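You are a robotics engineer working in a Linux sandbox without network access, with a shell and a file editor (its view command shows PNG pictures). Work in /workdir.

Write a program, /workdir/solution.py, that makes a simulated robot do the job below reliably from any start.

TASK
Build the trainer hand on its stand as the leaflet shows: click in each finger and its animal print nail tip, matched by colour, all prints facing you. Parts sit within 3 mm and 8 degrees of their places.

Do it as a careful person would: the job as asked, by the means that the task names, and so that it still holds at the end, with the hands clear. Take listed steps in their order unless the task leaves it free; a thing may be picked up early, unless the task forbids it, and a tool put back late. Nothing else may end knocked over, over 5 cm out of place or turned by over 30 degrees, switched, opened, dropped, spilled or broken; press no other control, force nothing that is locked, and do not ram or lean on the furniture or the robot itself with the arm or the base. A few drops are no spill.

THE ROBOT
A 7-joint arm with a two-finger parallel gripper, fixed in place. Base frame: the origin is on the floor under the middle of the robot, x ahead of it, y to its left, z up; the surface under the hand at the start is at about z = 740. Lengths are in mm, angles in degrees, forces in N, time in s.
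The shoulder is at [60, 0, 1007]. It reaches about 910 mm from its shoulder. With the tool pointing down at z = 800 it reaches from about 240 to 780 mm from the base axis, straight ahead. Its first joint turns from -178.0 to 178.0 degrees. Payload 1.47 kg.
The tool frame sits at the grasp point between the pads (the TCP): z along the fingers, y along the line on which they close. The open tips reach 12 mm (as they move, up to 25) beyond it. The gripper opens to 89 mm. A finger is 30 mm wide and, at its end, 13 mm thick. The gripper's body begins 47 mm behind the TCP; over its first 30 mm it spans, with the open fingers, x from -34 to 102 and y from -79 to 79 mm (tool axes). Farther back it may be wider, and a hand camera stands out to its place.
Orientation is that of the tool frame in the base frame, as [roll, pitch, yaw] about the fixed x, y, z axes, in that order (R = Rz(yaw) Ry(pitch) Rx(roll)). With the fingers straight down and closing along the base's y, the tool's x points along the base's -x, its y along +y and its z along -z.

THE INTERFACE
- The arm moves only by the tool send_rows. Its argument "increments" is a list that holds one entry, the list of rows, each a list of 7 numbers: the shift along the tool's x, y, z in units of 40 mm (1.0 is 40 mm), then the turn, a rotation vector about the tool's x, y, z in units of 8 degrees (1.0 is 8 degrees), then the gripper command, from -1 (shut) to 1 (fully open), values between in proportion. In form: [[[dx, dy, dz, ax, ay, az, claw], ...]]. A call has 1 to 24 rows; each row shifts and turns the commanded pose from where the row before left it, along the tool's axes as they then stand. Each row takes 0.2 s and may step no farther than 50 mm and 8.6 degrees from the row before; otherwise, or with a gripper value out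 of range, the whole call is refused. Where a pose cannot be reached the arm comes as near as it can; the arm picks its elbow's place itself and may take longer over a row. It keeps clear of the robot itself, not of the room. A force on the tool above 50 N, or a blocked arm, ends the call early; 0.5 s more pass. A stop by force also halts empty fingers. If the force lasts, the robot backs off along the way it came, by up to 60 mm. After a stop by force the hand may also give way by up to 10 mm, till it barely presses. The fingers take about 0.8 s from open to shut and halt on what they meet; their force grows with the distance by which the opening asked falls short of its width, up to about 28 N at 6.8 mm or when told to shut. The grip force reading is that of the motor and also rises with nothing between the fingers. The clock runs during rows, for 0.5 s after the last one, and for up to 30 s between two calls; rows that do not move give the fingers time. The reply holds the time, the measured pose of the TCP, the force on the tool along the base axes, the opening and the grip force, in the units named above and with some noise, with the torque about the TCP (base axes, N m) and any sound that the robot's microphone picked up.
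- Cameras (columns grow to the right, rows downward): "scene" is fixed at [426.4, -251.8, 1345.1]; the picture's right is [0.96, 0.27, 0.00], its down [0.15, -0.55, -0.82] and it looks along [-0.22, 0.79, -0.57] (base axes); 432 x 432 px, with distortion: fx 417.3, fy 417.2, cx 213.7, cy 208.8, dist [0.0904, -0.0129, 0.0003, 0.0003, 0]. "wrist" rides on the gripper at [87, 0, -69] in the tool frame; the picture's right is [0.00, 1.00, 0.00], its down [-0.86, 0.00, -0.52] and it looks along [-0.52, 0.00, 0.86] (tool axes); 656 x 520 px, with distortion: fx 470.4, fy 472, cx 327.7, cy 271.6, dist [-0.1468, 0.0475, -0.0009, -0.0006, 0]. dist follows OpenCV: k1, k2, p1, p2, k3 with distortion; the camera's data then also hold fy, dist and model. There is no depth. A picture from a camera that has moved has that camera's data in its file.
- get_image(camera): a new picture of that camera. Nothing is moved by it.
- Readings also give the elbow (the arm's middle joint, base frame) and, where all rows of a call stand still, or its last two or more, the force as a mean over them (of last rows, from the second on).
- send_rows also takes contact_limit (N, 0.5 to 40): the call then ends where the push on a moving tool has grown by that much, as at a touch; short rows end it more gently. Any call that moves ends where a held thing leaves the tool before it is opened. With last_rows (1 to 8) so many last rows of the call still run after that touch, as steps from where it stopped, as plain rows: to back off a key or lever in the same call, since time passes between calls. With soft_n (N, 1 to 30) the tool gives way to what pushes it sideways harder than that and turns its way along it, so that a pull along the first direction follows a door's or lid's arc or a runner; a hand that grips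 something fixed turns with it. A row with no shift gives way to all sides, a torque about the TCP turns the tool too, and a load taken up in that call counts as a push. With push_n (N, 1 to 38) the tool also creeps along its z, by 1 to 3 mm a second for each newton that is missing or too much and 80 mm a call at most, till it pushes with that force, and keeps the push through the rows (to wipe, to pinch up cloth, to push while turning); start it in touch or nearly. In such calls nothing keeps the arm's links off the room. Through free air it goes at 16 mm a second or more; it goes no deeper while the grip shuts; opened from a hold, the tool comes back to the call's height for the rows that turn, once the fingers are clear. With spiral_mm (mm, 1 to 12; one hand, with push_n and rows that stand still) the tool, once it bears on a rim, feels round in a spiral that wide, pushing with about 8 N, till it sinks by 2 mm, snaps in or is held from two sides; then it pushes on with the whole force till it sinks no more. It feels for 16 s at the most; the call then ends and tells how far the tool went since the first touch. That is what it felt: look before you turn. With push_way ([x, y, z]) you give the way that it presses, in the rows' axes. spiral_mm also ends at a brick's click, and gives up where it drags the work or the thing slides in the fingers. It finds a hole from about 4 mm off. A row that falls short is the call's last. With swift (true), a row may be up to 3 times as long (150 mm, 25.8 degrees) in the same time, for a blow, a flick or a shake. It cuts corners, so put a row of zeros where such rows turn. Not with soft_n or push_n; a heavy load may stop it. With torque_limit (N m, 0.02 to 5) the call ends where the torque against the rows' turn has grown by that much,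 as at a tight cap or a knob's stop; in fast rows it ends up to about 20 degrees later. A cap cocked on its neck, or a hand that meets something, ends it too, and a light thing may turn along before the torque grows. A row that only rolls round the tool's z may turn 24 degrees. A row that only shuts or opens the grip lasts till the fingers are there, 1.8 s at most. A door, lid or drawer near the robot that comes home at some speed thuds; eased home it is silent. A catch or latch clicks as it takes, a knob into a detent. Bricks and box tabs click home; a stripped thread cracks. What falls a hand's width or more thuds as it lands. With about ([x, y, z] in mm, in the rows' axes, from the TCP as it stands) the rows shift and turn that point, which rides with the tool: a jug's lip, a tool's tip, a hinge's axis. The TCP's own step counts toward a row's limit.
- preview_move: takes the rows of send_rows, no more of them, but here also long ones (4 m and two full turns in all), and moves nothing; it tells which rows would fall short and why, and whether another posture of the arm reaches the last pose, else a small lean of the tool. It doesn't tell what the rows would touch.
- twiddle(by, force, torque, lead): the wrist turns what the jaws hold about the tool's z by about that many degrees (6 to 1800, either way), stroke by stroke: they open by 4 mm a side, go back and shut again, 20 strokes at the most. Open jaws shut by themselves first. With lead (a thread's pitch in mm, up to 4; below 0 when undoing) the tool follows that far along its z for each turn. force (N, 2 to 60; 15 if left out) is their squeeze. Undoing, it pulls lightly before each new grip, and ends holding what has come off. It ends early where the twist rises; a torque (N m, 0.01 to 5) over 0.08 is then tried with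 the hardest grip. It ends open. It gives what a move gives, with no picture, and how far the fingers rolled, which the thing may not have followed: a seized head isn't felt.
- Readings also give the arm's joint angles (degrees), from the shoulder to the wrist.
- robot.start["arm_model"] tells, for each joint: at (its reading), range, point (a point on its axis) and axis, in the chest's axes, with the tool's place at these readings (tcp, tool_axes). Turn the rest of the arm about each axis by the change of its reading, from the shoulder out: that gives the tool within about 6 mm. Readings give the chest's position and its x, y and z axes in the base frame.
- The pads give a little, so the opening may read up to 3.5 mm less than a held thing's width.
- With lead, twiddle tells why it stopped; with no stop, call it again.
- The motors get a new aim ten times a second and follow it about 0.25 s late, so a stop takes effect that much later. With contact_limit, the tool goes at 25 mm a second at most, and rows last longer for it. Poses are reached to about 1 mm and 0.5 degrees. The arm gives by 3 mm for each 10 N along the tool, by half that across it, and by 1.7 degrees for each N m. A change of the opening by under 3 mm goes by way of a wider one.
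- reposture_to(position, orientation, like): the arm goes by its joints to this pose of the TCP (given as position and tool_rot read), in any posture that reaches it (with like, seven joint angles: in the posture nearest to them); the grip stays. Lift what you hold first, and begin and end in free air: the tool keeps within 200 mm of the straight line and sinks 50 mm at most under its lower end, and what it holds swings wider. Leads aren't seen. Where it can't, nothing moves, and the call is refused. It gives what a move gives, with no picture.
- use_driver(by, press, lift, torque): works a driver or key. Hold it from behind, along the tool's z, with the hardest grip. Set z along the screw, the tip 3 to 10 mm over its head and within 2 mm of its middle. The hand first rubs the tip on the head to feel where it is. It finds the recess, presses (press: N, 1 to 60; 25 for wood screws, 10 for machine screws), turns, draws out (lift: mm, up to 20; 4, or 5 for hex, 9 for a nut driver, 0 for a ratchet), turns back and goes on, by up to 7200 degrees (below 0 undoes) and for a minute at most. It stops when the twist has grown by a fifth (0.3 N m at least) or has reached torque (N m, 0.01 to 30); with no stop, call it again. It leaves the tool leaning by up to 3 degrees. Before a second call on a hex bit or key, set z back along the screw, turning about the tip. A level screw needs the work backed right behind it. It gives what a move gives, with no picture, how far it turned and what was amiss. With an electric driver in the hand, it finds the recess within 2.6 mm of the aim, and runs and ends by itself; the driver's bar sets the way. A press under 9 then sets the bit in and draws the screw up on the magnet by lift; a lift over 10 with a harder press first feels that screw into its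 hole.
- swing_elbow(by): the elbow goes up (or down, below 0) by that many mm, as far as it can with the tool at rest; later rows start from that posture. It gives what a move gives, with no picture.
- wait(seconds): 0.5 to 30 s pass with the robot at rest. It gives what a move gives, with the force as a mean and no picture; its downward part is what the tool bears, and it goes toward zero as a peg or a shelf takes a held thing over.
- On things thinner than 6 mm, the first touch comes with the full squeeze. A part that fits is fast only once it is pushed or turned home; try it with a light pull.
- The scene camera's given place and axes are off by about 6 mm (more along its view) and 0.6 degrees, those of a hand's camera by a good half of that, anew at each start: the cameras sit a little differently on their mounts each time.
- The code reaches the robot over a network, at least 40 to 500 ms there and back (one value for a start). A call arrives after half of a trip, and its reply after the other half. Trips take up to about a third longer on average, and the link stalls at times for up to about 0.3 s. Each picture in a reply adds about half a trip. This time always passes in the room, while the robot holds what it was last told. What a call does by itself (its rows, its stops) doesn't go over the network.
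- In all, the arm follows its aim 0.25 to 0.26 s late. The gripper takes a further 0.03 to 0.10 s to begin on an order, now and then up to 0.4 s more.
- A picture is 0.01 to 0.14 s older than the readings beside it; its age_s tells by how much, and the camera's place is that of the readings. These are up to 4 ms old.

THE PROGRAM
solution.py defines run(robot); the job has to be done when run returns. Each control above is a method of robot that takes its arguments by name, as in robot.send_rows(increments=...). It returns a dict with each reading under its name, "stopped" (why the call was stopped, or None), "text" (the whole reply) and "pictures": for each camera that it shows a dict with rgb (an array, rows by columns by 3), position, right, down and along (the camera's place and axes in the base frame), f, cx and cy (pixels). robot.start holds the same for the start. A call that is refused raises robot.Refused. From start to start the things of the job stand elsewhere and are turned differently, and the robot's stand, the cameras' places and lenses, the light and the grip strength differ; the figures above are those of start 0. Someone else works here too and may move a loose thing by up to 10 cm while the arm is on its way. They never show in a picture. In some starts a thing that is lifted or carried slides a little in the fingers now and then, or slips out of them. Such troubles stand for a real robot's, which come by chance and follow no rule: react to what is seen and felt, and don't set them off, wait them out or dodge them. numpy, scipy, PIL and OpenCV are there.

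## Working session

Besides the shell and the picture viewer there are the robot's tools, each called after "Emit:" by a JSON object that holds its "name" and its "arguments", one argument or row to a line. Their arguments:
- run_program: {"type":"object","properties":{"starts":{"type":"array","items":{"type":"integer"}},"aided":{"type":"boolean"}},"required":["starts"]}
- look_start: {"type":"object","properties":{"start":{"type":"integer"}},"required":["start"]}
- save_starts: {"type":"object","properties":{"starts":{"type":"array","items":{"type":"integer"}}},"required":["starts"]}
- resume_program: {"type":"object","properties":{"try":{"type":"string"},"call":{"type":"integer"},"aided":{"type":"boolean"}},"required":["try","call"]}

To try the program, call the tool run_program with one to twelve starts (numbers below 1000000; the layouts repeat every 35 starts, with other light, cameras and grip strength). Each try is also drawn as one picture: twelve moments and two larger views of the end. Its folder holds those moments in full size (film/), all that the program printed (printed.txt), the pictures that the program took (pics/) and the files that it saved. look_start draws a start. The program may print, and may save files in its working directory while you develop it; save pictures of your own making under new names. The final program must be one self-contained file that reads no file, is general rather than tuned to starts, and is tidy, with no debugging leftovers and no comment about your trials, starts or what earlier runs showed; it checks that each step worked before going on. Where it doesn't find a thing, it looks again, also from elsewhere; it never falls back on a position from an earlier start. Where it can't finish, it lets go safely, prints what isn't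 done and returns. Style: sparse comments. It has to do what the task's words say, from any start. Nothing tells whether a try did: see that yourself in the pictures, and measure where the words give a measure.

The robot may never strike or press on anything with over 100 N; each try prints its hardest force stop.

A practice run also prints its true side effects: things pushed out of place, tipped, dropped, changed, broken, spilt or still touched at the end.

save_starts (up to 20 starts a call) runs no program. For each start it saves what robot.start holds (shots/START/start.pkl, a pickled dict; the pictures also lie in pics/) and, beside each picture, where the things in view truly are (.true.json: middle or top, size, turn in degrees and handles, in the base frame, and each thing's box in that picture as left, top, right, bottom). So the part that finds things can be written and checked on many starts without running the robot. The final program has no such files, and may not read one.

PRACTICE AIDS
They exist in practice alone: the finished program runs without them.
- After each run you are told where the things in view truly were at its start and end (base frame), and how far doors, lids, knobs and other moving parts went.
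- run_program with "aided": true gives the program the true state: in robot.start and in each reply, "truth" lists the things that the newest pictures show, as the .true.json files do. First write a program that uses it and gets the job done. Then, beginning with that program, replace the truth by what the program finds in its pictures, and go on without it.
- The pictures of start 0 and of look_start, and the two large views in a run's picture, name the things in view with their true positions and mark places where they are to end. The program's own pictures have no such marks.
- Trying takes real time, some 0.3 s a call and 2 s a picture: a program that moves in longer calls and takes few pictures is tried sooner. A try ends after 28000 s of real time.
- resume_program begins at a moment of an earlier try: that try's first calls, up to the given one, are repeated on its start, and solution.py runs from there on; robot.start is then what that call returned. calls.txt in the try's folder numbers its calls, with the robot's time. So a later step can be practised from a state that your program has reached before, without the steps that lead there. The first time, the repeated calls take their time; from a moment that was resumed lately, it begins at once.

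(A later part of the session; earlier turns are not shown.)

```bash
cd /workdir/runs; cut -c1-190 015_start0/out.txt | head -190
```

```text
SURVEY  @0s call 0
   locate stand ('[166 463 761]', -57, '[0.00 0.00 1.00]', None)
   locate finger holder ('[288 618 750]', -45, '[-0.00 -0.00 1.00]', None)
   locate tip holder ('[359 270 750]', -69, '[-0.00 0.00 1.00]', None)
   locate palm ('[72 643 802]', 92, '[0.00 0.00 1.00]', None)
   locate thumb ('[269 369 750]', 159, '[0.04 0.99 -0.12]', None)
   locate middle finger ('[255 648 790]', -45, '[-0.01 0.01 1.00]', 'finger holder')
   locate ring finger ('[349 553 787]', -45, '[-0.01 0.01 1.00]', 'finger holder')
   locate little finger ('[240 561 749]', -121, '[-0.02 1.00 -0.04]', None)
   locate index finger ('[421 573 749]', -68, '[0.06 1.00 -0.04]', None)
   see#1 stand 0.87 d[0.8 -1.2 -0.6] r[-0.0 0.0 -2.8] 
   see#2 tip holder 0.92 d[0.3 -0.2 -0.3] r[0.0 0.0 0.4] 
   locate leopard nail tip ('[373 235 771]', -69, '[-0.01 0.01 1.00]', 'tip holder')
   locate zebra nail tip False
   locate tiger nail tip ('[386 202 771]', -69, '[-0.00 0.00 1.00]', 'tip holder')
   locate snake nail tip ('[360 268 771]', -69, '[-0.00 -0.00 1.00]', 'tip holder')
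   locate cheetah nail tip ('[347 301 771]', -69, '[-0.01 0.00 1.00]', 'tip holder')
 plan palm ['stand t0 w24 c0.0'] 0.1s
TAKE palm @53s call 17
   see#3 palm 0.74 d[0.8 -0.6 -0.5] r[-0.0 0.0 0.2] 
      {'contact_limit': 3} dz0.4 62s p[72.6, 655.6, 859.3] f[ 0.6 -0.2  0.8] m[0.0, 0.0, 0.01] o43.4 {}
      {} dz0.4 65s p[72.6, 655.5, 858.3] f[0.  0.1 0.2] m[0.02, 0.07, 0.03] o25.2 {}
PLACE palm stand @66s call 25
   see#4 palm 0.68 d[-0.3 -0.4 -0.0] r[-0.3 -0.2 -0.4] held
   see#5 stand 1.00 d[0.1 -0.3 -0.4] r[0.0 -0.0 0.1] 
      {'contact_limit': 3} dz3.4 80s p[166.6, 460.1, 876.3] f[-0.6  0.  -1.5] m[0.02, -0.01, 0.01] o25.2 {'stopped': 'stopped in row 10: the force on the tool chan'}
   see#6 palm 0.73 d[-0.1 -0.1 0.7] r[-0.1 -0.1 0.1] 
FACE_FRONT  @84s call 37
TAKE palm @84s call 37
   see#7 palm 0.77 d[0.2 0.3 -0.1] r[-0.0 0.1 -0.1] 
      {'contact_limit': 3} dz-0.1 95s p[166.9, 460.2, 876.2] f[ 0.6 -0.3  0.8] m[0.03, -0.01, -0.03] o43.7 {}
      {} dz-0.1 97s p[166.9, 460.3, 875.2] f[0.3 0.2 0. ] m[0.03, 0.03, 0.02] o25.5 {}
   see#8 palm 0.76 d[0.2 0.1 0.2] r[0.1 0.1 -1.3] 
 plan thumb ['palm t46 w19 c0.0'] 0.6s
TAKE thumb @104s call 50
   see#9 thumb 0.91 d[0.8 -1.2 -0.4] r[-1.2 0.3 0.1] 
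      {'contact_limit': 3} dz0.2 119s p[282.4, 385.4, 770.7] f[ 0.4 -0.4 -0.1] m[0.0, 0.0, 0.0] o38.8 {}
      {} dz0.2 121s p[283.3, 385.7, 769.7] f[0.1 0.2 0.3] m[-0.01, -0.03, 0.0] o17.3 {}
PLACE thumb palm @123s call 59
   see#10 thumb 0.72 d[1.1 -0.4 0.5] r[-0.3 1.8 0.2] held
   see#11 palm 0.40 d[0.3 -0.0 0.1] r[1.4 0.8 -0.8] 
  !! TROUBLE the palm is not where it was 131s p[121.3, 519.0, 913.1] f[ 0.2  0.2 -0.3] m[-0.01, 0.0, -0.01] o17.3 {}
SURVEY thumb @134s call 65
   see#11 stand 0.70 d[-1.2 0.6 -0.1] r[0.0 0.0 0.1] 
   see#11 finger holder 0.86 d[-0.6 -0.5 -0.2] r[-0.0 0.0 0.4] 
   see#11 tip holder 0.79 d[-0.0 0.5 -0.0] r[-0.0 0.0 -0.1] 
   see#11 middle finger 0.93 d[0.8 0.5 0.1] r[-0.1 -0.4 -0.2] 
   see#11 ring finger 0.91 d[0.3 0.0 -0.1] r[-0.0 -0.1 0.1] 
   see#11 little finger 0.92 d[0.0 0.1 -0.4] r[0.2 -0.2 -2.6] 
   see#11 index finger 0.98 d[0.1 0.2 -0.4] r[-0.3 0.2 1.5] 
   locate palm ('[154 470 819]', -34, '[0.00 -0.00 1.00]', 'stand')
   see#12 tip holder 0.93 d[-0.4 -0.7 -0.2] r[0.0 -0.0 0.1] 
   locate zebra nail tip False
PLACE thumb palm @156s call 79
   see#13 thumb 0.70 d[-0.1 0.1 0.1] r[-0.1 -0.6 -0.1] held
   see#14 palm 0.35 d[0.8 -0.9 0.3] r[1.8 0.9 -0.6] 
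  !! TROUBLE the palm is not where it was 162s p[119.8, 519.3, 913.9] f[ 0.2  0.2 -0.4] m[0.02, 0.0, 0.02] o16.6 {}
SURVEY thumb @165s call 85
   see#14 stand 0.54 d[0.4 0.0 -0.0] r[0.0 0.0 0.4] 
   see#14 finger holder 0.82 d[0.3 -0.1 0.0] r[-0.0 -0.0 0.1] 
   see#14 tip holder 0.88 d[0.4 0.4 -0.1] r[0.0 0.0 0.3] 
   see#14 middle finger 0.99 d[-0.1 0.0 0.0] r[-0.2 0.2 0.3] 
   see#14 ring finger 0.88 d[-0.1 0.0 0.1] r[0.1 0.2 -0.2] 
   see#14 little finger 0.90 d[0.2 -0.1 0.4] r[-0.2 0.2 -1.2] 
   see#14 index finger 0.98 d[0.0 -0.4 0.7] r[0.3 -0.0 0.9] 
   locate palm ('[154 470 819]', -34, '[-0.00 -0.00 1.00]', 'stand')
   see#15 tip holder 0.97 d[-0.3 -0.7 -0.3] r[0.0 -0.0 -0.4] 
   locate zebra nail tip False
PLACE thumb palm @185s call 98
   see#16 thumb 0.71 d[-0.6 0.4 0.5] r[-2.2 -1.6 -0.2] held
   see#17 palm 0.32 d[1.0 -1.0 0.5] r[2.0 0.8 -0.7] 
  !! TROUBLE the palm is not where it was 191s p[118.8, 519.5, 914.1] f[-0.1 -0.1 -0.2] m[0.03, -0.01, 0.02] o16.6 {}
SURVEY thumb @194s call 104
   see#17 stand 0.53 d[-0.6 -0.1 -0.0] r[0.0 0.0 -0.1] 
   see#17 finger holder 0.86 d[-0.2 0.1 -0.1] r[-0.0 0.0 -0.1] 
   see#17 tip holder 0.77 d[0.5 0.5 0.0] r[-0.0 0.0 0.1] 
   see#17 middle finger 0.88 d[-0.1 -0.0 0.0] r[0.2 0.0 -0.2] 
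   see#17 ring finger 0.89 d[-0.1 -0.0 -0.0] r[-0.1 -0.1 0.1] 
   see#17 little finger 0.90 d[-0.2 0.2 -0.3] r[-0.2 -0.0 -0.7] 
   see#17 index finger 0.98 d[-0.1 0.2 -0.6] r[-0.1 -0.0 0.1] 
   locate palm ('[154 470 819]', -34, '[0.00 0.00 1.00]', 'stand')
   see#18 tip holder 0.96 d[-0.5 -0.3 -0.3] r[0.0 -0.0 0.1] 
   locate zebra nail tip False
PLACE thumb palm @217s call 118
   see#19 thumb 0.74 d[-0.7 0.1 0.6] r[-2.2 -0.3 -0.0] held
   see#20 palm 0.34 d[1.1 -1.0 0.3] r[1.7 0.9 -0.6] 
  !! TROUBLE the palm is not where it was 221s p[119.0, 518.8, 915.0] f[ 0.1 -0.1 -0.6] m[0.02, 0.02, 0.02] o16.6 {}
SURVEY thumb @224s call 123
   see#20 stand 0.69 d[0.4 0.0 -0.1] r[0.0 0.0 -0.1] 
   see#20 finger holder 0.86 d[0.1 0.2 -0.2] r[-0.0 -0.0 0.0] 
   see#20 tip holder 0.77 d[0.8 0.6 -0.1] r[-0.0 0.0 -0.2] 
   see#20 middle finger 0.94 d[0.3 -0.1 -0.1] r[0.1 -0.3 -0.6] 
   see#20 ring finger 0.90 d[0.0 0.1 -0.0] r[-0.1 -0.0 -0.2] 
   see#20 little finger 0.92 d[0.3 0.2 -0.5] r[0.1 -0.1 -0.9] 
   see#20 index finger 0.98 d[0.2 0.1 0.2] r[0.1 -0.1 1.0] 
   locate palm ('[154 470 819]', -34, '[0.00 -0.00 1.00]', 'stand')
   see#21 tip holder 0.94 d[-0.9 -0.8 -0.2] r[0.0 -0.0 0.1] 
   locate zebra nail tip ('[333 334 770]', -69, '[-0.01 0.01 1.00]', 'tip holder')
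PLACE thumb palm @247s call 137
   see#22 thumb 0.70 d[-0.1 0.0 0.2] r[-0.4 -0.2 -0.0] held
   see#23 palm 0.44 d[0.9 -1.1 0.7] r[-0.0 0.1 0.2] 
      {'contact_limit': 3} dz2.5 256s p[121.2, 517.9, 884.3] f[0.  0.4 0.1] m[0.0, -0.1, 0.02] o16.6 {'stopped': 'stopped in row 6: the force on the tool chang', 'heard': 'snap'}
   see#24 thumb 0.74 d[-0.3 0.5 0.1] r[0.3 -0.5 -0.5] 
 plan index finger ['table t92 w18 c0.3', 'palm t48 w18 c0.0'] 1.0s
TAKE index finger @259s call 145
   see#25 index finger 0.89 d[0.9 -1.1 -0.2] r[-0.1 -0.0 1.7] 
      {'contact_limit': 3} dz-0.1 268s p[401.0, 565.9, 767.9] f[ 0.   1.  -0.4] m[-0.03, 0.0, 0.02] o37.7 {}
      {} dz-0.2 270s p[400.9, 565.9, 766.8] f[ 0.  -0.3 -0. ] m[0.0, -0.01, -0.01] o17.8 {}
PLACE index finger @272s call 153
   see#26 index finger 0.69 d[0.5 -1.2 0.5] r[0.5 0.7 -0.2] held
      {'contact_limit': 3} dz0.4 285s p[327.0, 423.3, 767.0] f[-0.3  0.9  1.1] m[0.02, -0.01, 0.01] o17.8 {'stopped': 'stopped in row 2: the force on the tool chang'}
   see#27 index finger 0.88 d[-0.9 -0.0 -0.2] r[0.2 0.5 2.9] 
 plan index finger ['palm t54 w18 c0.0'] 0.3s
TAKE index finger @288s call 165
   see#28 index finger 0.91 d[-0.9 0.2 -0.3] r[-0.2 0.1 1.2] 
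      {'contact_limit': 3} dz0.3 299s p[329.2, 421.1, 772.2] f[-0.3  0.4  0.3] m[-0.01, 0.0, -0.03] o37.8 {}
      {} dz0.3 302s p[329.0, 421.0, 771.2] f[-0.2 -0.3  0.2] m[0.01, -0.02, 0.01] o16.8 {}
PLACE index finger palm @303s call 176
   see#29 index finger 0.78 d[-0.3 0.4 -0.1] r[0.9 -0.9 -0.1] held
   see#30 palm 0.59 d[-0.1 0.2 -0.3] r[0.4 -0.1 -1.0] 
      {'contact_limit': 3} dz2.3 315s p[154.4, 498.0, 929.9] f[ 0.6  0.1 -0.6] m[-0.06, -0.09, -0.02] o16.8 {'stopped': 'stopped in row 6: the force on the tool chang', 'heard': 'snap'}
   see#31 index finger 0.82 d[-0.3 0.9 0.1] r[-0.5 -0.3 -0.2] 
 plan little finger ['palm t47 w18 c0.0'] 0.5s
TAKE little finger @318s call 185
   see#32 little finger 0.88 d[1.0 -1.2 0.4] r[-0.6 0.5 -6.6] 
      {'contact_limit': 3} dz-0.9 330s p[220.2, 564.9, 770.4] f[ 0.1  0.5 -0.8] m[0.0, -0.03, 0.01] o38.0 {}
      {} dz-0.2 333s p[220.2, 565.2, 770.1] f[-0.1 -0.1  0.4] m[-0.01, 0.01, 0.0] o16.7 {}
PLACE little finger palm @334s call 195
   see#33 little finger 0.53 d[0.7 0.7 1.7] r[-1.4 1.0 0.3] held
   see#34 palm 0.55 d[-0.6 0.5 0.2] r[0.3 -0.0 -0.4] 
      {'contact_limit': 3} dz1.4 346s p[208.1, 457.5, 917.4] f[ 0.1 -0.2  0.2] m[-0.08, -0.02, -0.03] o16.7 {'stopped': 'stopped in row 6: the force on the tool chang', 'heard': 'snap'}
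   see#35 little finger 0.76 d[1.0 -0.2 -0.2] r[0.0 0.3 -0.3] 
 plan ring finger ['palm t0 w17 c0.0'] 0.1s
TAKE ring finger @349s call 204
   see#36 ring finger 0.89 d[0.3 -1.1 0.1] r[-0.2 -0.6 -0.1] 
      {'contact_limit': 3} dz0.3 360s p[351.0, 551.3, 824.5] f[ 0.1  0.3 -0.3] m[0.0, -0.02, -0.01] o37.5 {}
      {} dz0.3 363s p[350.9, 551.1, 823.5] f[0.1 0.1 0.5] m[0.01, -0.04, -0.02] o16.8 {}
PLACE ring finger palm @364s call 215
   see#37 ring finger 0.65 d[-0.7 -0.5 0.3] r[0.1 -0.2 -0.0] held
   see#38 palm 0.67 d[0.1 0.0 -0.1] r[-0.6 -0.1 0.6] 
      {'contact_limit': 3} dz1.6 375s p[176.1, 455.0, 942.7] f[ 0.8 -0.4 -2.3] m[-0.02, -0.1, 0.0] o16.8 {'stopped': 'stopped in row 6: the force on the tool chang', 'heard': 'snap'}
   see#39 ring finger 0.85 d[0.5 -0.5 0.0] r[0.1 -0.1 0.2] 
 plan middle finger ['palm t0 w17 c0.0'] 0.1s
TAKE middle finger @378s call 225
   see#40 middle finger 0.97 d[0.5 -1.2 0.1] r[-0.6 -0.7 0.1] 
      {'contact_limit': 3} dz0.5 387s p[256.0, 647.2, 830.7] f[0.3 0.  0.5] m[0.0, 0.01, 0.01] o37.6 {}
      {} dz0.2 389s p[256.4, 646.8, 829.4] f[0.1 0.1 0.2] m[-0.01, 0.01, -0.01] o16.6 {}
PLACE middle finger palm @391s call 234
      {} dz0.3 394s p[157.1, 468.4, 984.9] f[-0.8 -1.3  1.6] m[0.0, -0.03, 0.0] o0.0 {'stopped': 'stopped in row 10: the held thing left the tool; the commanded pose is now the measured one'
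  !! TROUBLE the middle finger slipped out 394s p[157.1, 468.4, 984.9] f[-0.8 -1.3  1.6] m[0.0, -0.03, 0.0] o0.0 {'stopped': 'stopped in row 10: the held thing left the tool; the commanded p
SURVEY  @396s call 237
   see#40 stand 0.87 d[0.0 0.2 -0.1] r[0.0 -0.0 -0.0] 
   see#40 finger holder 0.85 d[0.1 -0.2 -0.0] r[-0.0 -0.0 -0.1] 
   see#40 tip holder 0.86 d[-0.1 0.3 0.1] r[0.0 0.0 -0.3] 
   see#40 palm 0.75 d[0.1 0.1 0.0] r[-0.2 0.4 -0.6] 
   locate middle finger ('[187 561 750]', -23, '[0.02 1.00 -0.04]', None)
 plan middle finger ['table t104 w21 c0.3', 'finger holder t28 w18 c0.0', 'palm t0 w17 c0.0'] 1.9s
TAKE middle finger @408s call 248
   see#41 middle finger 0.75 d[0.8 0.0 0.3] r[0.1 -0.2 42.6] 
 plan middle finger ['table t104 w21 c0.3', 'finger holder t34 w17 c0.0', 'palm t0 w17 c0.0'] 2.7s
TAKE middle finger @415s call 250
   see#42 middle finger 0.71 d[0.5 -0.4 -0.1] r[0.2 0.2 1.6] 
      {'contact_limit': 3} dz-0.5 429s p[193.8, 576.2, 770.1] f[-0.8  0.1  1. ] m[0.0, -0.02, 0.03] o40.3 {}
      {} dz0.5 433s p[193.9, 575.6, 770.1] f[ 0.2 -0.1 -0.1] m[0.03, 0.01, 0.0] o19.5 {}
PLACE middle finger @434s call 262
   see#43 middle finger 0.77 d[-0.9 -0.6 0.0] r[0.8 0.5 0.2] held
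      {'contact_limit': 3} dz1.5 447s p[401.9, 440.4, 769.4] f[-0.1  0.3  0.7] m[0.03, 0.0, -0.01] o19.5 {'stopped': 'stopped in row 2: the force on the tool chang'}
   see#44 middle finger 0.75 d[-0.9 1.4 0.3] r[0.5 -0.3 0.7] 
 plan middle finger ['finger holder t38 w17 c0.0', 'palm t0 w17 c0.0'] 0.7s
TAKE middle finger @450s call 274
   see#45 middle finger 0.90 d[0.7 -0.9 1.4] r[-0.9 0.9 -1.4] 
      {'contact_limit': 3} dz0.8 461s p[449.2, 420.5, 770.5] f[-0.3  0.3 -0.2] m[0.02, -0.03, -0.02] o36.6 {}
      {} dz0.2 464s p[449.4, 420.8, 768.9] f[ 0.   0.2 -0.2] m[0.01, 0.0, -0.03] o17.1 {}
PLACE middle finger finger holder @466s call 285
   see#46 middle finger 0.81 d[-1.2 -0.4 1.5] r[1.6 0.3 0.4] held
   see#47 finger holder 0.88 d[1.8 -1.2 -0.8] r[-0.1 0.1 -0.4] 
      {'contact_limit': 3} dz3.3 476s p[206.0, 677.0, 824.3] f[0.6 0.8 1. ] m[-0.01, -0.01, 0.0] o17.1 {'stopped': 'stopped in row 6: the force on the tool chang'}
   see#48 middle finger 0.90 d[0.2 0.7 0.3] r[-1.1 0.9 -1.9] 
 plan middle finger ['palm t0 w17 c0.0'] 0.1s
TAKE middle finger @479s call 294
   see#49 middle finger 0.93 d[-1.2 -0.0 0.1] r[1.0 -1.4 4.4] 
      {'contact_limit': 3} dz0.1 491s p[225.6, 676.8, 829.7] f[-0.8 -0.3 -0.2] m[-0.01, -0.04, -0.03] o37.1 {}
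      {} dz0.1 494s p[226.7, 676.9, 828.7] f[ 0.1 -0.1  0. ] m[0.0, -0.02, 0.0] o17.1 {}
PLACE middle finger palm @496s call 305
   see#50 middle finger 0.64 d[0.4 -0.2 0.2] r[0.2 0.2 0.4] held
   see#51 palm 0.75 d[-0.4 -0.6 -0.0] r[0.3 -0.5 0.6] 
      {'contact_limit': 3} dz13.6 505s p[155.5, 468.4, 963.4] f[ 0.1 -0.5  0.9] m[0.01, -0.02, 0.0] o17.1 {'stopped': 'stopped in row 4: the force on the tool chang'}
      {'push_n': 8, 'spiral_mm': 3} dz-12.7 508s p[156.1, 468.7, 950.7] f[ 0.6 -0.8  3.1] m[0.05, 0.0, 0.03] o17.1 {'stopped': 'stopped in row 8: it sank and bears again, or is held from two
      {'push_n': 1} dz0.0 509s p[156.2, 468.9, 950.7] f[ 0.  -0.3  0.9] m[-0.03, 0.02, -0.03] o17.1 {}
   see#52 middle finger 0.80 d[0.4 0.4 -0.0] r[0.1 0.2 0.2] 
```

```bash
cd /workdir/runs; cut -c1-200 015_start14/out.txt | sed -n '17,62p'; echo; cut -c1-200 015_start8/out.txt | head -45
```

```text
   locate cheetah nail tip ('[474 279 771]', -57, '[-0.01 0.01 1.00]', 'tip holder')
 plan palm ['stand t0 w24 c0.0'] 0.1s
TAKE palm @51s call 16
   see#3 palm 0.73 d[0.1 -0.7 -0.4] r[-0.0 0.0 -0.2] 
      {'contact_limit': 3} dz0.3 61s p[184.2, 577.3, 859.1] f[ 0.3  0.8 -0.5] m[0.02, 0.01, 0.04] o43.4 {}
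      {} dz0.2 63s p[184.4, 577.5, 858.0] f[-0.1 -0.  -0.1] m[0.0, -0.01, 0.03] o25.4 {}
PLACE palm stand @65s call 24
   see#4 palm 0.52 d[-0.2 -0.2 -0.3] r[0.3 -0.2 0.1] held
   see#5 stand 0.94 d[-0.3 -0.8 -0.2] r[-0.0 0.0 0.1] 
      {'contact_limit': 3} dz3.1 81s p[329.8, 402.0, 876.1] f[-0.1  0.  -1.5] m[0.0, 0.0, -0.01] o25.4 {'stopped': 'stopped in row 10: the force on the tool chan'}
   see#6 palm 0.67 d[0.2 0.5 0.4] r[-0.0 -0.1 0.1] 
 plan thumb ['palm t33 w19 c0.0'] 0.6s
TAKE thumb @84s call 37
   see#7 thumb 0.87 d[0.3 -0.6 -0.3] r[2.0 -0.4 1.7] 
      {'contact_limit': 3} dz0.2 101s p[257.4, 589.8, 768.3] f[-0.3 -0.6  0. ] m[-0.03, 0.02, 0.02] o38.8 {}
      {} dz0.9 104s p[257.2, 589.2, 768.0] f[ 0.  -0.1  0. ] m[0.0, 0.0, 0.03] o16.8 {}
PLACE thumb palm @105s call 50
   see#8 thumb 0.66 d[0.1 0.6 -0.0] r[-0.6 -0.8 -0.2] held
   see#9 palm 0.57 d[-0.4 -0.4 0.4] r[0.3 0.3 -0.2] 
      {'contact_limit': 3} dz2.2 122s p[301.4, 468.2, 884.5] f[-0.2 -0.8  0.4] m[-0.01, -0.06, 0.02] o16.8 {'stopped': 'stopped in row 6: the force on the tool chang', 'heard': 'snap'}
   see#10 thumb 0.80 d[-0.2 1.1 -0.3] r[0.1 -0.3 -0.9] 
 plan index finger ['palm t0 w17 c0.0'] 0.1s
TAKE index finger @124s call 63
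   see#11 index finger 0.72 d[-0.5 -0.1 -0.1] r[-1.0 -0.8 0.1] 
      {'contact_limit': 3} dz-0.1 133s p[483.6, 539.1, 823.1] f[-0.3 -0.6 -0.6] m[-0.03, 0.0, -0.01] o37.7 {}
      {} dz-0.0 135s p[483.4, 539.0, 822.2] f[ 0.2 -0.2  0. ] m[0.0, 0.02, -0.02] o16.8 {}
PLACE index finger palm @136s call 71
   see#12 index finger 0.52 d[0.1 -0.3 0.3] r[0.2 -0.4 0.5] held
   see#13 palm 0.56 d[0.0 0.3 -0.1] r[-1.3 0.2 -0.0] 
      {'contact_limit': 3} dz2.7 148s p[307.4, 432.6, 942.0] f[0.3 0.2 0.2] m[0.03, -0.01, 0.03] o16.8 {'stopped': 'stopped in row 6: the force on the tool chang', 'heard': 'snap'}
   see#14 index finger 0.81 d[-1.1 0.3 -0.2] r[1.2 -0.9 -0.2] 
 plan little finger ['palm t41 w18 c0.0'] 0.4s
TAKE little finger @152s call 84
  !! TROUBLE the arm did not get there 152s p[307.0, 432.2, 987.7] f[-0.  -0.4  0. ] m[0.0, -0.02, 0.01] o37.7 {}
 plan little finger ['palm t41 w18 c0.0'] 0.6s
TAKE little finger @155s call 86
  !! TROUBLE the arm did not get there 155s p[306.6, 431.9, 1047.1] f[ 0.3 -1.2 -0.2] m[-0.01, 0.01, 0.03] o37.7 {}
 plan little finger ['palm t41 w18 c0.0'] 0.6s
TAKE little finger @155s call 86
  !! TROUBLE the arm did not get there 155s p[306.6, 431.9, 1047.1] f[ 0.3 -1.2 -0.2] m[-0.01, 0.01, 0.03] o37.7 {}
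 plan little finger ['palm t41 w18 c0.0'] 0.4s
TAKE little finger @155s call 86
  !! TROUBLE the arm did not get there 155s p[306.6, 431.9, 1047.1] f[ 0.3 -1.2 -0.2] m[-0.01, 0.01, 0.03] o37.7 {}
 plan little finger ['palm t41 w18 c0.0'] 0.6s
TAKE little finger @155s call 86
  !! TROUBLE the arm did not get there 155s p[306.6, 431.9, 1047.1] f[ 0.3 -1.2 -0.2] m[-0.01, 0.01, 0.03] o37.7 {}

SURVEY  @0s call 0
   locate stand ('[293 372 761]', -98, '[-0.00 -0.00 1.00]', None)
   locate finger holder ('[357 543 750]', -45, '[-0.00 0.00 1.00]', None)
   locate tip holder ('[501 332 750]', -61, '[0.00 -0.00 1.00]', None)
   locate palm ('[229 488 802]', 46, '[-0.00 0.00 1.00]', None)
   locate thumb ('[144 374 750]', 156, '[-0.02 0.99 -0.13]', None)
   locate middle finger ('[327 573 790]', -45, '[-0.00 0.00 1.00]', 'finger holder')
   locate ring finger ('[421 480 787]', -46, '[0.00 0.00 1.00]', 'finger holder')
   locate little finger ('[443 558 749]', -86, '[-0.03 1.00 -0.03]', None)
   locate index finger ('[344 464 749]', 62, '[0.03 1.00 -0.07]', None)
   see#1 stand 0.80 d[0.5 0.3 -0.6] r[0.0 0.0 0.6] 
   see#2 tip holder 0.92 d[-0.7 -0.2 -0.4] r[-0.0 -0.0 -0.1] 
   locate leopard nail tip ('[518 301 770]', -62, '[-0.01 0.00 1.00]', 'tip holder')
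   locate zebra nail tip False
   locate tiger nail tip ('[535 270 770]', -62, '[0.00 -0.00 1.00]', 'tip holder')
   locate snake nail tip ('[501 332 770]', -62, '[-0.00 -0.00 1.00]', 'tip holder')
   locate cheetah nail tip ('[484 363 770]', -62, '[-0.01 0.01 1.00]', 'tip holder')
 plan palm ['stand t0 w24 c0.0'] 0.0s
TAKE palm @52s call 16
   see#3 palm 0.67 d[0.1 0.3 -0.5] r[0.0 0.0 0.0] 
      {'contact_limit': 3} dz0.7 62s p[240.1, 499.3, 859.5] f[ 0.5 -0.2  0.4] m[-0.02, 0.0, 0.01] o43.4 {}
      {} dz-0.9 68s p[239.7, 499.0, 856.9] f[-0.  -0.4  0.2] m[-0.05, 0.01, -0.04] o25.5 {}
PLACE palm stand @70s call 28
   see#4 palm 0.57 d[-0.4 -0.4 -0.2] r[0.2 -0.1 0.0] held
   see#5 stand 0.92 d[0.3 -0.5 -0.2] r[-0.0 0.0 -0.1] 
      {'contact_limit': 3} dz28.0 83s p[294.5, 371.4, 899.3] f[-0.4 -0.8 -1.4] m[0.0, 0.0, 0.0] o25.5 {'stopped': 'stopped in row 3: the force on the tool chang'}
      {'push_n': 8, 'spiral_mm': 3} dz1.0 100s p[296.1, 370.2, 900.3] f[-0.4  0.   6. ] m[0.03, 0.39, 0.07] o25.4 {'the tool went since the first touch': '[1.9, -2.1, 1.1]'}
      {'push_n': 1} dz0.6 102s p[298.2, 367.5, 900.9] f[-1.3  0.4  0.5] m[-0.14, 0.06, 0.0] o25.4 {}
  !! TROUBLE the palm did not go in 102s p[298.2, 367.5, 900.9] f[-1.3  0.4  0.5] m[-0.14, 0.06, 0.0] o25.4 {}
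PLACE palm stand @104s call 42
   see#6 palm 0.58 d[1.2 -0.4 0.8] r[-0.7 1.8 0.0] held
   see#7 stand 0.95 d[-0.3 0.0 -0.3] r[-0.0 0.0 -0.3] 
      {'contact_limit': 3} dz28.4 110s p[294.5, 372.4, 900.7] f[ 0.5  0.4 -0.4] m[-0.09, -0.09, 0.01] o25.4 {'stopped': 'stopped in row 3: the force on the tool chang'}
      {'push_n': 8, 'spiral_mm': 3} dz1.1 127s p[296.7, 372.1, 901.8] f[-0.6  0.1  5.9] m[0.15, 0.42, 0.0] o25.0 {'the tool went since the first touch': '[1.7, -1.9, 1.3]'}
      {'push_n': 1} dz0.5 129s p[297.4, 369.2, 902.3] f[-2.1  0.6  1.1] m[0.0, 0.0, -0.01] o25.0 {}
  !! TROUBLE the palm did not go in 129s p[297.4, 369.2, 902.3] f[-2.1  0.6  1.1] m[0.0, 0.0, -0.01] o25.0 {}
PLACE palm stand @131s call 51
   see#8 palm 0.58 d[0.7 -0.5 1.0] r[-0.9 1.0 0.1] held
   see#9 stand 0.92 d[0.2 -0.2 0.0] r[-0.0 0.0 -0.1] 
      {'contact_limit': 3} dz28.4 140s p[294.3, 371.5, 902.0] f[ 0.1 -0.2 -2.5] m[-0.01, 0.01, 0.02] o25.0 {'stopped': 'stopped in row 3: the force on the tool chang'}
      {'push_n': 8, 'spiral_mm': 3} dz0.9 157s p[295.2, 375.1, 902.9] f[0.  0.1 6. ] m[0.05, 0.32, 0.02] o24.5 {'the tool went since the first touch': '[0.4, 2.0, 1.2]'}
      {'push_n': 1} dz0.3 158s p[295.8, 372.3, 903.2] f[-1.8  0.8  0.7] m[0.04, 0.23, -0.02] o24.5 {}
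  !! TROUBLE the palm did not go in 158s p[295.8, 372.3, 903.2] f[-1.8  0.8  0.7] m[0.04, 0.23, -0.02] o24.5 {}
PLACE palm stand @160s call 63
   see#10 palm 0.58 d[-0.6 -0.1 1.5] r[-0.1 -1.5 -0.1] held
```

```bash
cd /workdir/dev; wc -l src/*.py *.py; cat src/a_geometry.py src/b_models.py
```

```text
    92 src/a_geometry.py
   245 src/b_models.py
   258 src/c_vision.py
   269 src/d_arm.py
   183 src/e_bench.py
   143 src/f_plan.py
   275 src/g_job.py
   143 arm.py
    63 base.py
    38 collect.py
    53 devrun.py
    21 exp1.py
    51 exp2.py
    18 exp3.py
    30 exp4.py
     9 exp5.py
    56 fit_fingers.py
    30 fit_nail.py
    36 fit_palm.py
    66 harness.py
    88 joint.py
    14 layouts.py
  1465 lib.py
    11 mont.py
    46 shape.py
    72 simplan.py
   111 vis.py
  3886 total
"""Builds the trainer hand: palm onto the stand, five fingers, five nail tips.

Part frames: x runs from the thumb to the little finger, the prints face -y, z is up.
"""
from itertools import product

import cv2
import numpy as np
from numpy.linalg import inv, norm
from scipy.spatial import cKDTree
from scipy.spatial.transform import Rotation

TABLE = 740.0
X, Y, UP = np.eye(3)


class Trouble(Exception):
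    """A step that could not be done."""


# ---------------------------------------------------------------- geometry

def unit(v):
    return v / (norm(v, axis=-1, keepdims=True) + 1e-12)


def pose(p=(0, 0, 0), R=np.eye(3)):
    T = np.eye(4)
    T[:3, :3], T[:3, 3] = R, p
    return T


def turn(axis, degrees):
    return cv2.Rodrigues(np.radians(degrees) * np.asarray(axis, float))[0]


def turn_of(R):
    return Rotation.from_matrix(R[:3, :3]).as_rotvec(degrees=True)


def twist(x):
    return pose(x[:3], turn(x[3:], 1))


def untwist(T):
    return np.r_[T[:3, 3], turn_of(T)]


def apply(T, points):
    return np.asarray(points) @ T[:3, :3].T + T[:3, 3]


def shifted(T, by):
    return pose(T[:3, 3] + by, T[:3, :3])


def upright(p, yaw):
    return pose(p, turn(UP, yaw))


def heading(degrees):
    return turn(UP, degrees)[:, 0]


def bearing(v):
    return float(np.degrees(np.arctan2(v[1], v[0])))


def wrap(degrees):
    return (degrees + 180) % 360 - 180


def angle(A, B):
    return norm(turn_of(A[:3, :3].T @ B[:3, :3]))


def distance(A, B):
    return norm(A[:3, 3] - B[:3, 3])


def between(A, B, step=40, turn_step=8):
    shift, spin = B[:3, 3] - A[:3, 3], turn_of(A[:3, :3].T @ B[:3, :3])
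    n = int(max(norm(shift) / step, norm(spin) / turn_step) - 1e-6) + 1
    return [pose(A[:3, 3] + shift * t, A[:3, :3] @ turn(spin, t)) for t in np.arange(1, n + 1) / n]


def box_cloud(low, high, step):
    axes = [np.linspace(a, b, int((b - a) / step) + 2) for a, b in zip(low, high)]
    grid = np.stack(np.meshgrid(*axes), -1).reshape(-1, 3)
    return grid[(np.isclose(grid, low) | np.isclose(grid, high)).any(1)]


# ---------------------------------------------------------------- the kit's shapes

YELLOW, WHITE, ORANGE, GREEN, PINK, SKIN, GREY, DARK, HOLE, HAND, TOP, OTHER, UNKNOWN = range(13)
FINGER_NAMES = ["thumb", "index finger", "middle finger", "ring finger", "little finger"]
PRINT_NAMES = ["leopard", "zebra", "tiger", "snake", "cheetah"]

STAND_TOP, STAND_PEG = 18.0, 43.0
SOCKETS = np.array([[-62.2, 0, 83.7], [-33.1, 0, 121], [-11, 0, 124], [11.1, 0, 121], [33.2, 0, 118]])
SOCKET_RADII = [11.3, 10.2, 10.4, 10.2, 9.7]
# height, middle, half width and half thickness
PALM_BODY = [(0, 0, 29.5, 21.5), (10, -0.5, 27.8, 20.5), (20, -1.5, 29.1, 19.8), (30, -3, 30.9, 19.3),
             (40, -2.2, 35.2, 18.7), (55, -0.7, 40.3, 17.7), (70, 0, 43.4, 16), (85, 0, 44.9, 13.9),
             (104, 0, 44.6, 9.1)]

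FINGER_PEG, BAND, DOME, LEDGE, NAIL_BED, SLOT_Y = 13.0, 6.1, 9.2, 17.6, -2.7, -4.2
FINGER_LENGTHS = [50.5, 65.6, 73.3, 67.2, 50.7]
BAND_RADII = [11.3, 10.1, 10.2, 10.0, 9.4]
# middle line and radius at equal steps from the band to the dome
FINGER_BENDS = [[-1.2, -3.4, -5.5, -7.7, -9.1, -9.4, -9.4, -9.4, -9.4],
                [-0.2, -1.5, -2.4, -3.6, -4.4, -4.7, -4.7, -4.7, -4.7],
                [0.0, -0.2, -0.5, -0.6, -0.8, -0.9, -0.9, -0.9, -0.9],
                [0.3, 0.6, 1.0, 1.4, 1.7, 1.9, 1.9, 1.9, 1.9],
                [1.4, 2.8, 4.4, 6.2, 7.3, 7.5, 7.5, 7.5, 7.5]]
FINGER_RADII = [[11.1, 11.0, 11.3, 10.7, 9.6, 9.0, 8.9, 8.7, 8.5],
                [10.2, 9.7, 10.3, 9.9, 9.2, 8.9, 8.8, 8.6, 8.1],
                [10.2, 10.0, 10.3, 9.9, 9.2, 9.0, 8.8, 8.6, 8.1],
                [9.7, 9.6, 10.0, 9.5, 8.9, 8.9, 8.7, 8.6, 8.1],
                [9.2, 9.7, 9.8, 9.1, 9.1, 8.9, 8.8, 8.6, 8.3]]

NAIL_LENGTH, NAIL_TAB = 29.1, 7.0
NAIL_WIDTHS = [(0, 6.1), (2.9, 6.7), (7.3, 6.9), (13.1, 6.9), (18.1, 6.8), (22.2, 6.3), (25.4, 5.0),
               (27.7, 3.2), (28.8, 1.5), (NAIL_LENGTH, 0.5)]
HOLDER_TOP = 20.0
FINGER_HOLDER, TIP_HOLDER = (112, 24), (85.3, 20)
FINGER_PITCH, TIP_PITCH = 44.5, 35.5


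class Mesh:
    """Triangles with a material each; 'plain' ones hide things but give no edges to match."""

    def __init__(self):
        self.V, self.F = np.zeros((0, 3)), np.zeros((0, 3), int)
        self.material, self.plain = np.zeros(0, int), np.zeros(0, bool)

    def loft(self, rings, material, plain=False):
        k, n = np.shape(rings)[:2]
        row = len(self.V) + np.arange(k - 1)[:, None] * n
        a, b = row + np.arange(n), row + (np.arange(n) + 1) % n
        faces = np.stack([np.stack([a, b, b + n], -1), np.stack([a, b + n, a + n], -1)], 2)
        self.V = np.vstack([self.V, np.reshape(rings, (-1, 3))])
        self.F = np.vstack([self.F, faces.reshape(-1, 3)])
        self.material = np.r_[self.material, np.repeat(np.broadcast_to(material, k - 1), 2 * n)]
        self.plain = np.r_[self.plain, np.repeat(np.broadcast_to(plain, k - 1), 2 * n)]
        return self

    def block(self, x, y, a, b, low, high, material, plain=False):
        sizes = [(low, 0), (low, 1), (high, 1), (high, 0)]
        return self.loft([oblong(x, y, z, a * s, b * s, 4) for z, s in sizes], material, plain)

    def done(self, crease=40):
        _, first, index = np.unique(np.round(self.V, 4) + 0.0, axis=0, return_index=True, return_inverse=True)
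        F = first[index.ravel()][self.F]
        N = np.cross(self.V[F[:, 1]] - self.V[F[:, 0]], self.V[F[:, 2]] - self.V[F[:, 0]])
        real = norm(N, axis=1) > 1e-7
        self.F, self.material, self.plain = F[real], self.material[real], self.plain[real]
        self.N, self.area = unit(N[real]), norm(N[real], axis=1) / 2
        edges = np.sort(np.stack([self.F, np.roll(self.F, -1, 1)], -1).reshape(-1, 2), 1)
        order = np.lexsort(edges.T)
        edges, face = edges[order], order // 3
        pair = np.flatnonzero((edges[1:] == edges[:-1]).all(1))
        pair = pair[~self.plain[face[pair]] & ~self.plain[face[pair + 1]]]
        self.edges, self.sides = edges[pair], np.stack([face[pair], face[pair + 1]], 1)
        a, b = self.sides.T
        bent = (self.N[a] * self.N[b]).sum(1) < np.cos(np.radians(crease))
        self.sharp = bent | (self.material[a] != self.material[b])
        self.middle = (self.V.min(0) + self.V.max(0)) / 2
        self.radius = norm(self.V - self.middle, axis=1).max()
        return self

    def samples(self, n):
        """Points spread over the surface, and their faces."""
        total = np.cumsum(self.area)
        face = np.searchsorted(total, (np.arange(n) + 0.5) / n * total[-1])
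        weights = np.random.default_rng(0).dirichlet(np.ones(3), n)
        return (self.V[self.F[face]] * weights[..., None]).sum(1), face

    def facing(self, eye):
        return ((eye - self.V[self.F[:, 0]]) * self.N).sum(1) > 0

    def cast(self, to_camera, rays):
        """The first face that each ray (x/z, y/z) meets, and its depth."""
        face, depth = np.full(len(rays), -1), np.full(len(rays), np.inf)
        V = apply(to_camera, self.V)
        f = np.flatnonzero(self.facing(inv(to_camera)[:3, 3]) & (V[self.F, 2].min(1) > 5))
        if not len(f):
            return face, depth
        z = V[self.F[f], 2]
        corners = V[self.F[f], :2] / z[..., None]
        low, high = corners.min(1), corners.max(1)
        near = np.flatnonzero(((rays >= low.min(0)) & (rays <= high.max(0))).all(1))
        x, y = rays[near, :1], rays[near, 1:]
        i, j = np.nonzero((x >= low[:, 0]) & (x <= high[:, 0]) & (y >= low[:, 1]) & (y <= high[:, 1]))
        i = near[i]
        d = corners[j] - rays[i, None]
        a, b = np.roll(d, -1, 1), np.roll(d, -2, 1)
        w = a[..., 0] * b[..., 1] - a[..., 1] * b[..., 0]
        w = w / (w.sum(1, keepdims=True) + 1e-30)
        inside = (w >= -1e-9).all(1) & (w.sum(1) > 0.5)
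        i, j = i[inside], j[inside]
        hit = 1 / (w[inside] / z[j]).sum(1)
        order = np.argsort(-hit)
        face[i[order]], depth[i[order]] = f[j[order]], hit[order]
        return face, depth


def oval(x, y, z, a, b, n=32, power=1.0):
    t = (np.arange(n) + 0.5) * 2 * np.pi / n
    c, s = np.cos(t), np.sin(t)
    return np.stack([x + a * np.sign(c) * abs(c) ** power, y + b * np.sign(s) * abs(s) ** power, np.full(n, z)], 1)


def circle(x, z, r, n=32):
    return oval(x, 0, z, r, r, n)


def oblong(x, y, z, a, b, n=32):
    return oval(x, y, z, a, b, n, 0)


def stand_mesh():
    disc = [circle(0, z, r, 64) for z, r in ((0, 60), (STAND_TOP - 2, 60), (STAND_TOP, 58), (STAND_TOP, 0))]
    peg = [(STAND_TOP, 9.15, 5.4), (STAND_PEG - 2, 9.15, 5.4), (STAND_PEG, 6.85, 3.1), (STAND_PEG, 0, 0)]
    return Mesh().loft(disc, DARK).loft([oblong(0, 0, *ring, 4) for ring in peg], GREY).done(47)


def palm_mesh():
    body = [(0, 0, 0, 0)] + PALM_BODY + [(PALM_BODY[-1][0], 0, 0, 0)]
    mesh = Mesh().loft([oval(x, 0, z, a, b, power=0.77) for z, x, a, b in body], SKIN)
    slant = turn(Y, -52.7)
    mesh.loft([circle(0, 0, r) @ slant.T + [x, 0, z] for x, z, r in ((-28, 41.2, 16.5), (-62, 67.1, 12))], SKIN, True)
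    for colour, ((x, _, z), r) in enumerate(zip(SOCKETS, SOCKET_RADII)):
        low = z - 21 if colour == YELLOW else 92
        rings = [circle(x, low, 0), circle(x, low, r), circle(x, z - 6.8, r), circle(x, z, r),
                 oblong(x, 0, z, 6.15, 4.9), oblong(x, 0, z - 1, 5.15, 3.9), oblong(x, 0, z - 2, 5.15, 3.9),
                 oblong(x, 0, z - 13, 5.15, 3.9), oblong(x, 0, z - 13, 0, 0)]
        mesh.loft(rings, [SKIN, SKIN, colour, SKIN, SKIN, HOLE, HOLE, HOLE], [False] * 6 + [True] * 2)
    return mesh.done()


def slot_of(colour):
    return np.array([FINGER_BENDS[colour][-1], SLOT_Y, FINGER_LENGTHS[colour] - LEDGE])


def finger_mesh(colour):
    slot, top = slot_of(colour), FINGER_LENGTHS[colour] - DOME
    knots = np.linspace(BAND, top, 9)
    rings = [oblong(0, 0, z, a, b) for z, a, b in
             ((-FINGER_PEG, 0, 0), (-FINGER_PEG, 3.5, 2.4), (1 - FINGER_PEG, 4.5, 3.4), (0, 4.5, 3.4))]
    rings += [circle(0, z, BAND_RADII[colour]) for z in (0, BAND)]
    below = [(z, 1) for z in np.r_[knots[knots < slot[2] - 1], slot[2]]]
    above = [(z, 1) for z in (slot[2], (slot[2] + top) / 2)]
    above += [(top + DOME * np.sin(a), np.cos(a)) for a in np.linspace(0, np.pi / 2, 7)]
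    for k, (z, scale) in enumerate(below + above):
        r = scale * np.interp(z, knots, FINGER_RADII[colour])
        rings.append(oval(np.interp(z, knots, FINGER_BENDS[colour]), 0, z, r, 0.98 * r))
        if k >= len(below):
            rings[-1][:, 1] = np.maximum(rings[-1][:, 1], NAIL_BED)
    materials = [GREY, GREY, GREY, SKIN, colour, colour] + [SKIN] * (len(rings) - 7)
    mouth = [oblong(slot[0], slot[1], slot[2] + 0.02, a, b, 4) for a, b in ((3.7, 1.25), (0, 0))]
    under = oblong(slot[0], slot[1], slot[2], 3.7, 1.25, 4)
    return Mesh().loft(rings, materials).loft([under] + mouth, HOLE).done()


def nail_mesh(colour):
    rings = []
    for z, half in NAIL_WIDTHS:
        x = np.linspace(-half, half, 9)
        y = -1.94 + 3.07 * (x / 7) ** 2 + 0.2 * (z / NAIL_LENGTH) ** 2
        rings.append(np.c_[np.r_[x, x[::-1]], np.r_[y, y[::-1] + 0.9], np.full(18, z)])
    rings = [(rings[0] + rings[0][::-1]) / 2] + rings + [(rings[-1] + rings[-1][::-1]) / 2]
    return Mesh().loft(rings, colour).block(0, 0, 3.25, 1.0, -NAIL_TAB, 4, GREY).done(170)


def holder_mesh(size):
    return Mesh().block(0, 0, *size, 0, HOLDER_TOP, DARK).done()


class Thing:
    """A part with its pose T, in the base frame or, while it is held, in the tool frame; it rides on its base."""

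    def __init__(self, name, mesh, colour=None, rolls=(), stands=True):
        self.name, self.mesh, self.colour = name, mesh, colour
        self.put(None)
        self.points = mesh.samples(int(np.clip(mesh.area.sum() / 10, 200, 2500)))[0]
        self.skin = np.vstack([mesh.V, mesh.samples(5000)[0]])
        self.main = np.bincount(mesh.material, mesh.area).argmax()
        self.rests = [np.eye(4)] * stands + [self.lying(roll) for roll in rolls]
        self.probes = self.make_probes()

    def put(self, T, base=None, held=False):
        self.base, self.held, self.fast, self.views = base, held, False, []
        self.T = T

    @property
    def T(self):
        frame = self.base.T if self.base else np.eye(4)
        return None if frame is None or self.local is None else frame @ self.local

    @T.setter
    def T(self, T):
        self.local = inv(self.base.T) @ T if self.base else T

    def lying(self, roll):
        centre = self.points.mean(0)
        turns = [turn(X, pitch) @ turn(UP, roll) for pitch in range(70, 111)]
        R = min(turns, key=lambda R: ((centre - self.mesh.V) @ R[2]).max())
        return pose([0, 0, -(self.mesh.V @ R[2]).min()], R)

    def make_probes(self, n=150):
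        """Points, normals and materials: of the body, of its coloured marks, and of a halo round it."""
        rng = np.random.default_rng(1)
        P, face = self.mesh.samples(8000)
        N, material, tree = self.mesh.N[face], self.mesh.material[face], cKDTree(P)
        bare = tree.query(P + 8 * N)[0] > 6.5
        groups = [bare & (material == self.main), bare & (material < SKIN) & (material != self.main)]
        groups = [rng.permutation(np.flatnonzero(g))[:n] for g in groups if g.any()]
        out = unit(rng.normal(size=(5 * n, 3)))
        around = self.mesh.middle + 1.5 * (rng.permutation(P)[:5 * n] - self.mesh.middle) + self.mesh.radius * out
        away, nearest = tree.query(around)
        halo = np.flatnonzero(away > 0.3 * self.mesh.radius)
        out = unit(around - P[nearest])[halo]
        return [(P[g], N[g], material[g]) for g in groups] + [(P[nearest[halo]] + 3.5 * out, out, None)]

    @property
    def middle(self):
        return apply(self.T, self.mesh.middle)

    @property
    def cloud(self):
        return apply(self.T, self.points)

    @property
    def standing(self):
        return self.T[2, 2] > 0.9
```

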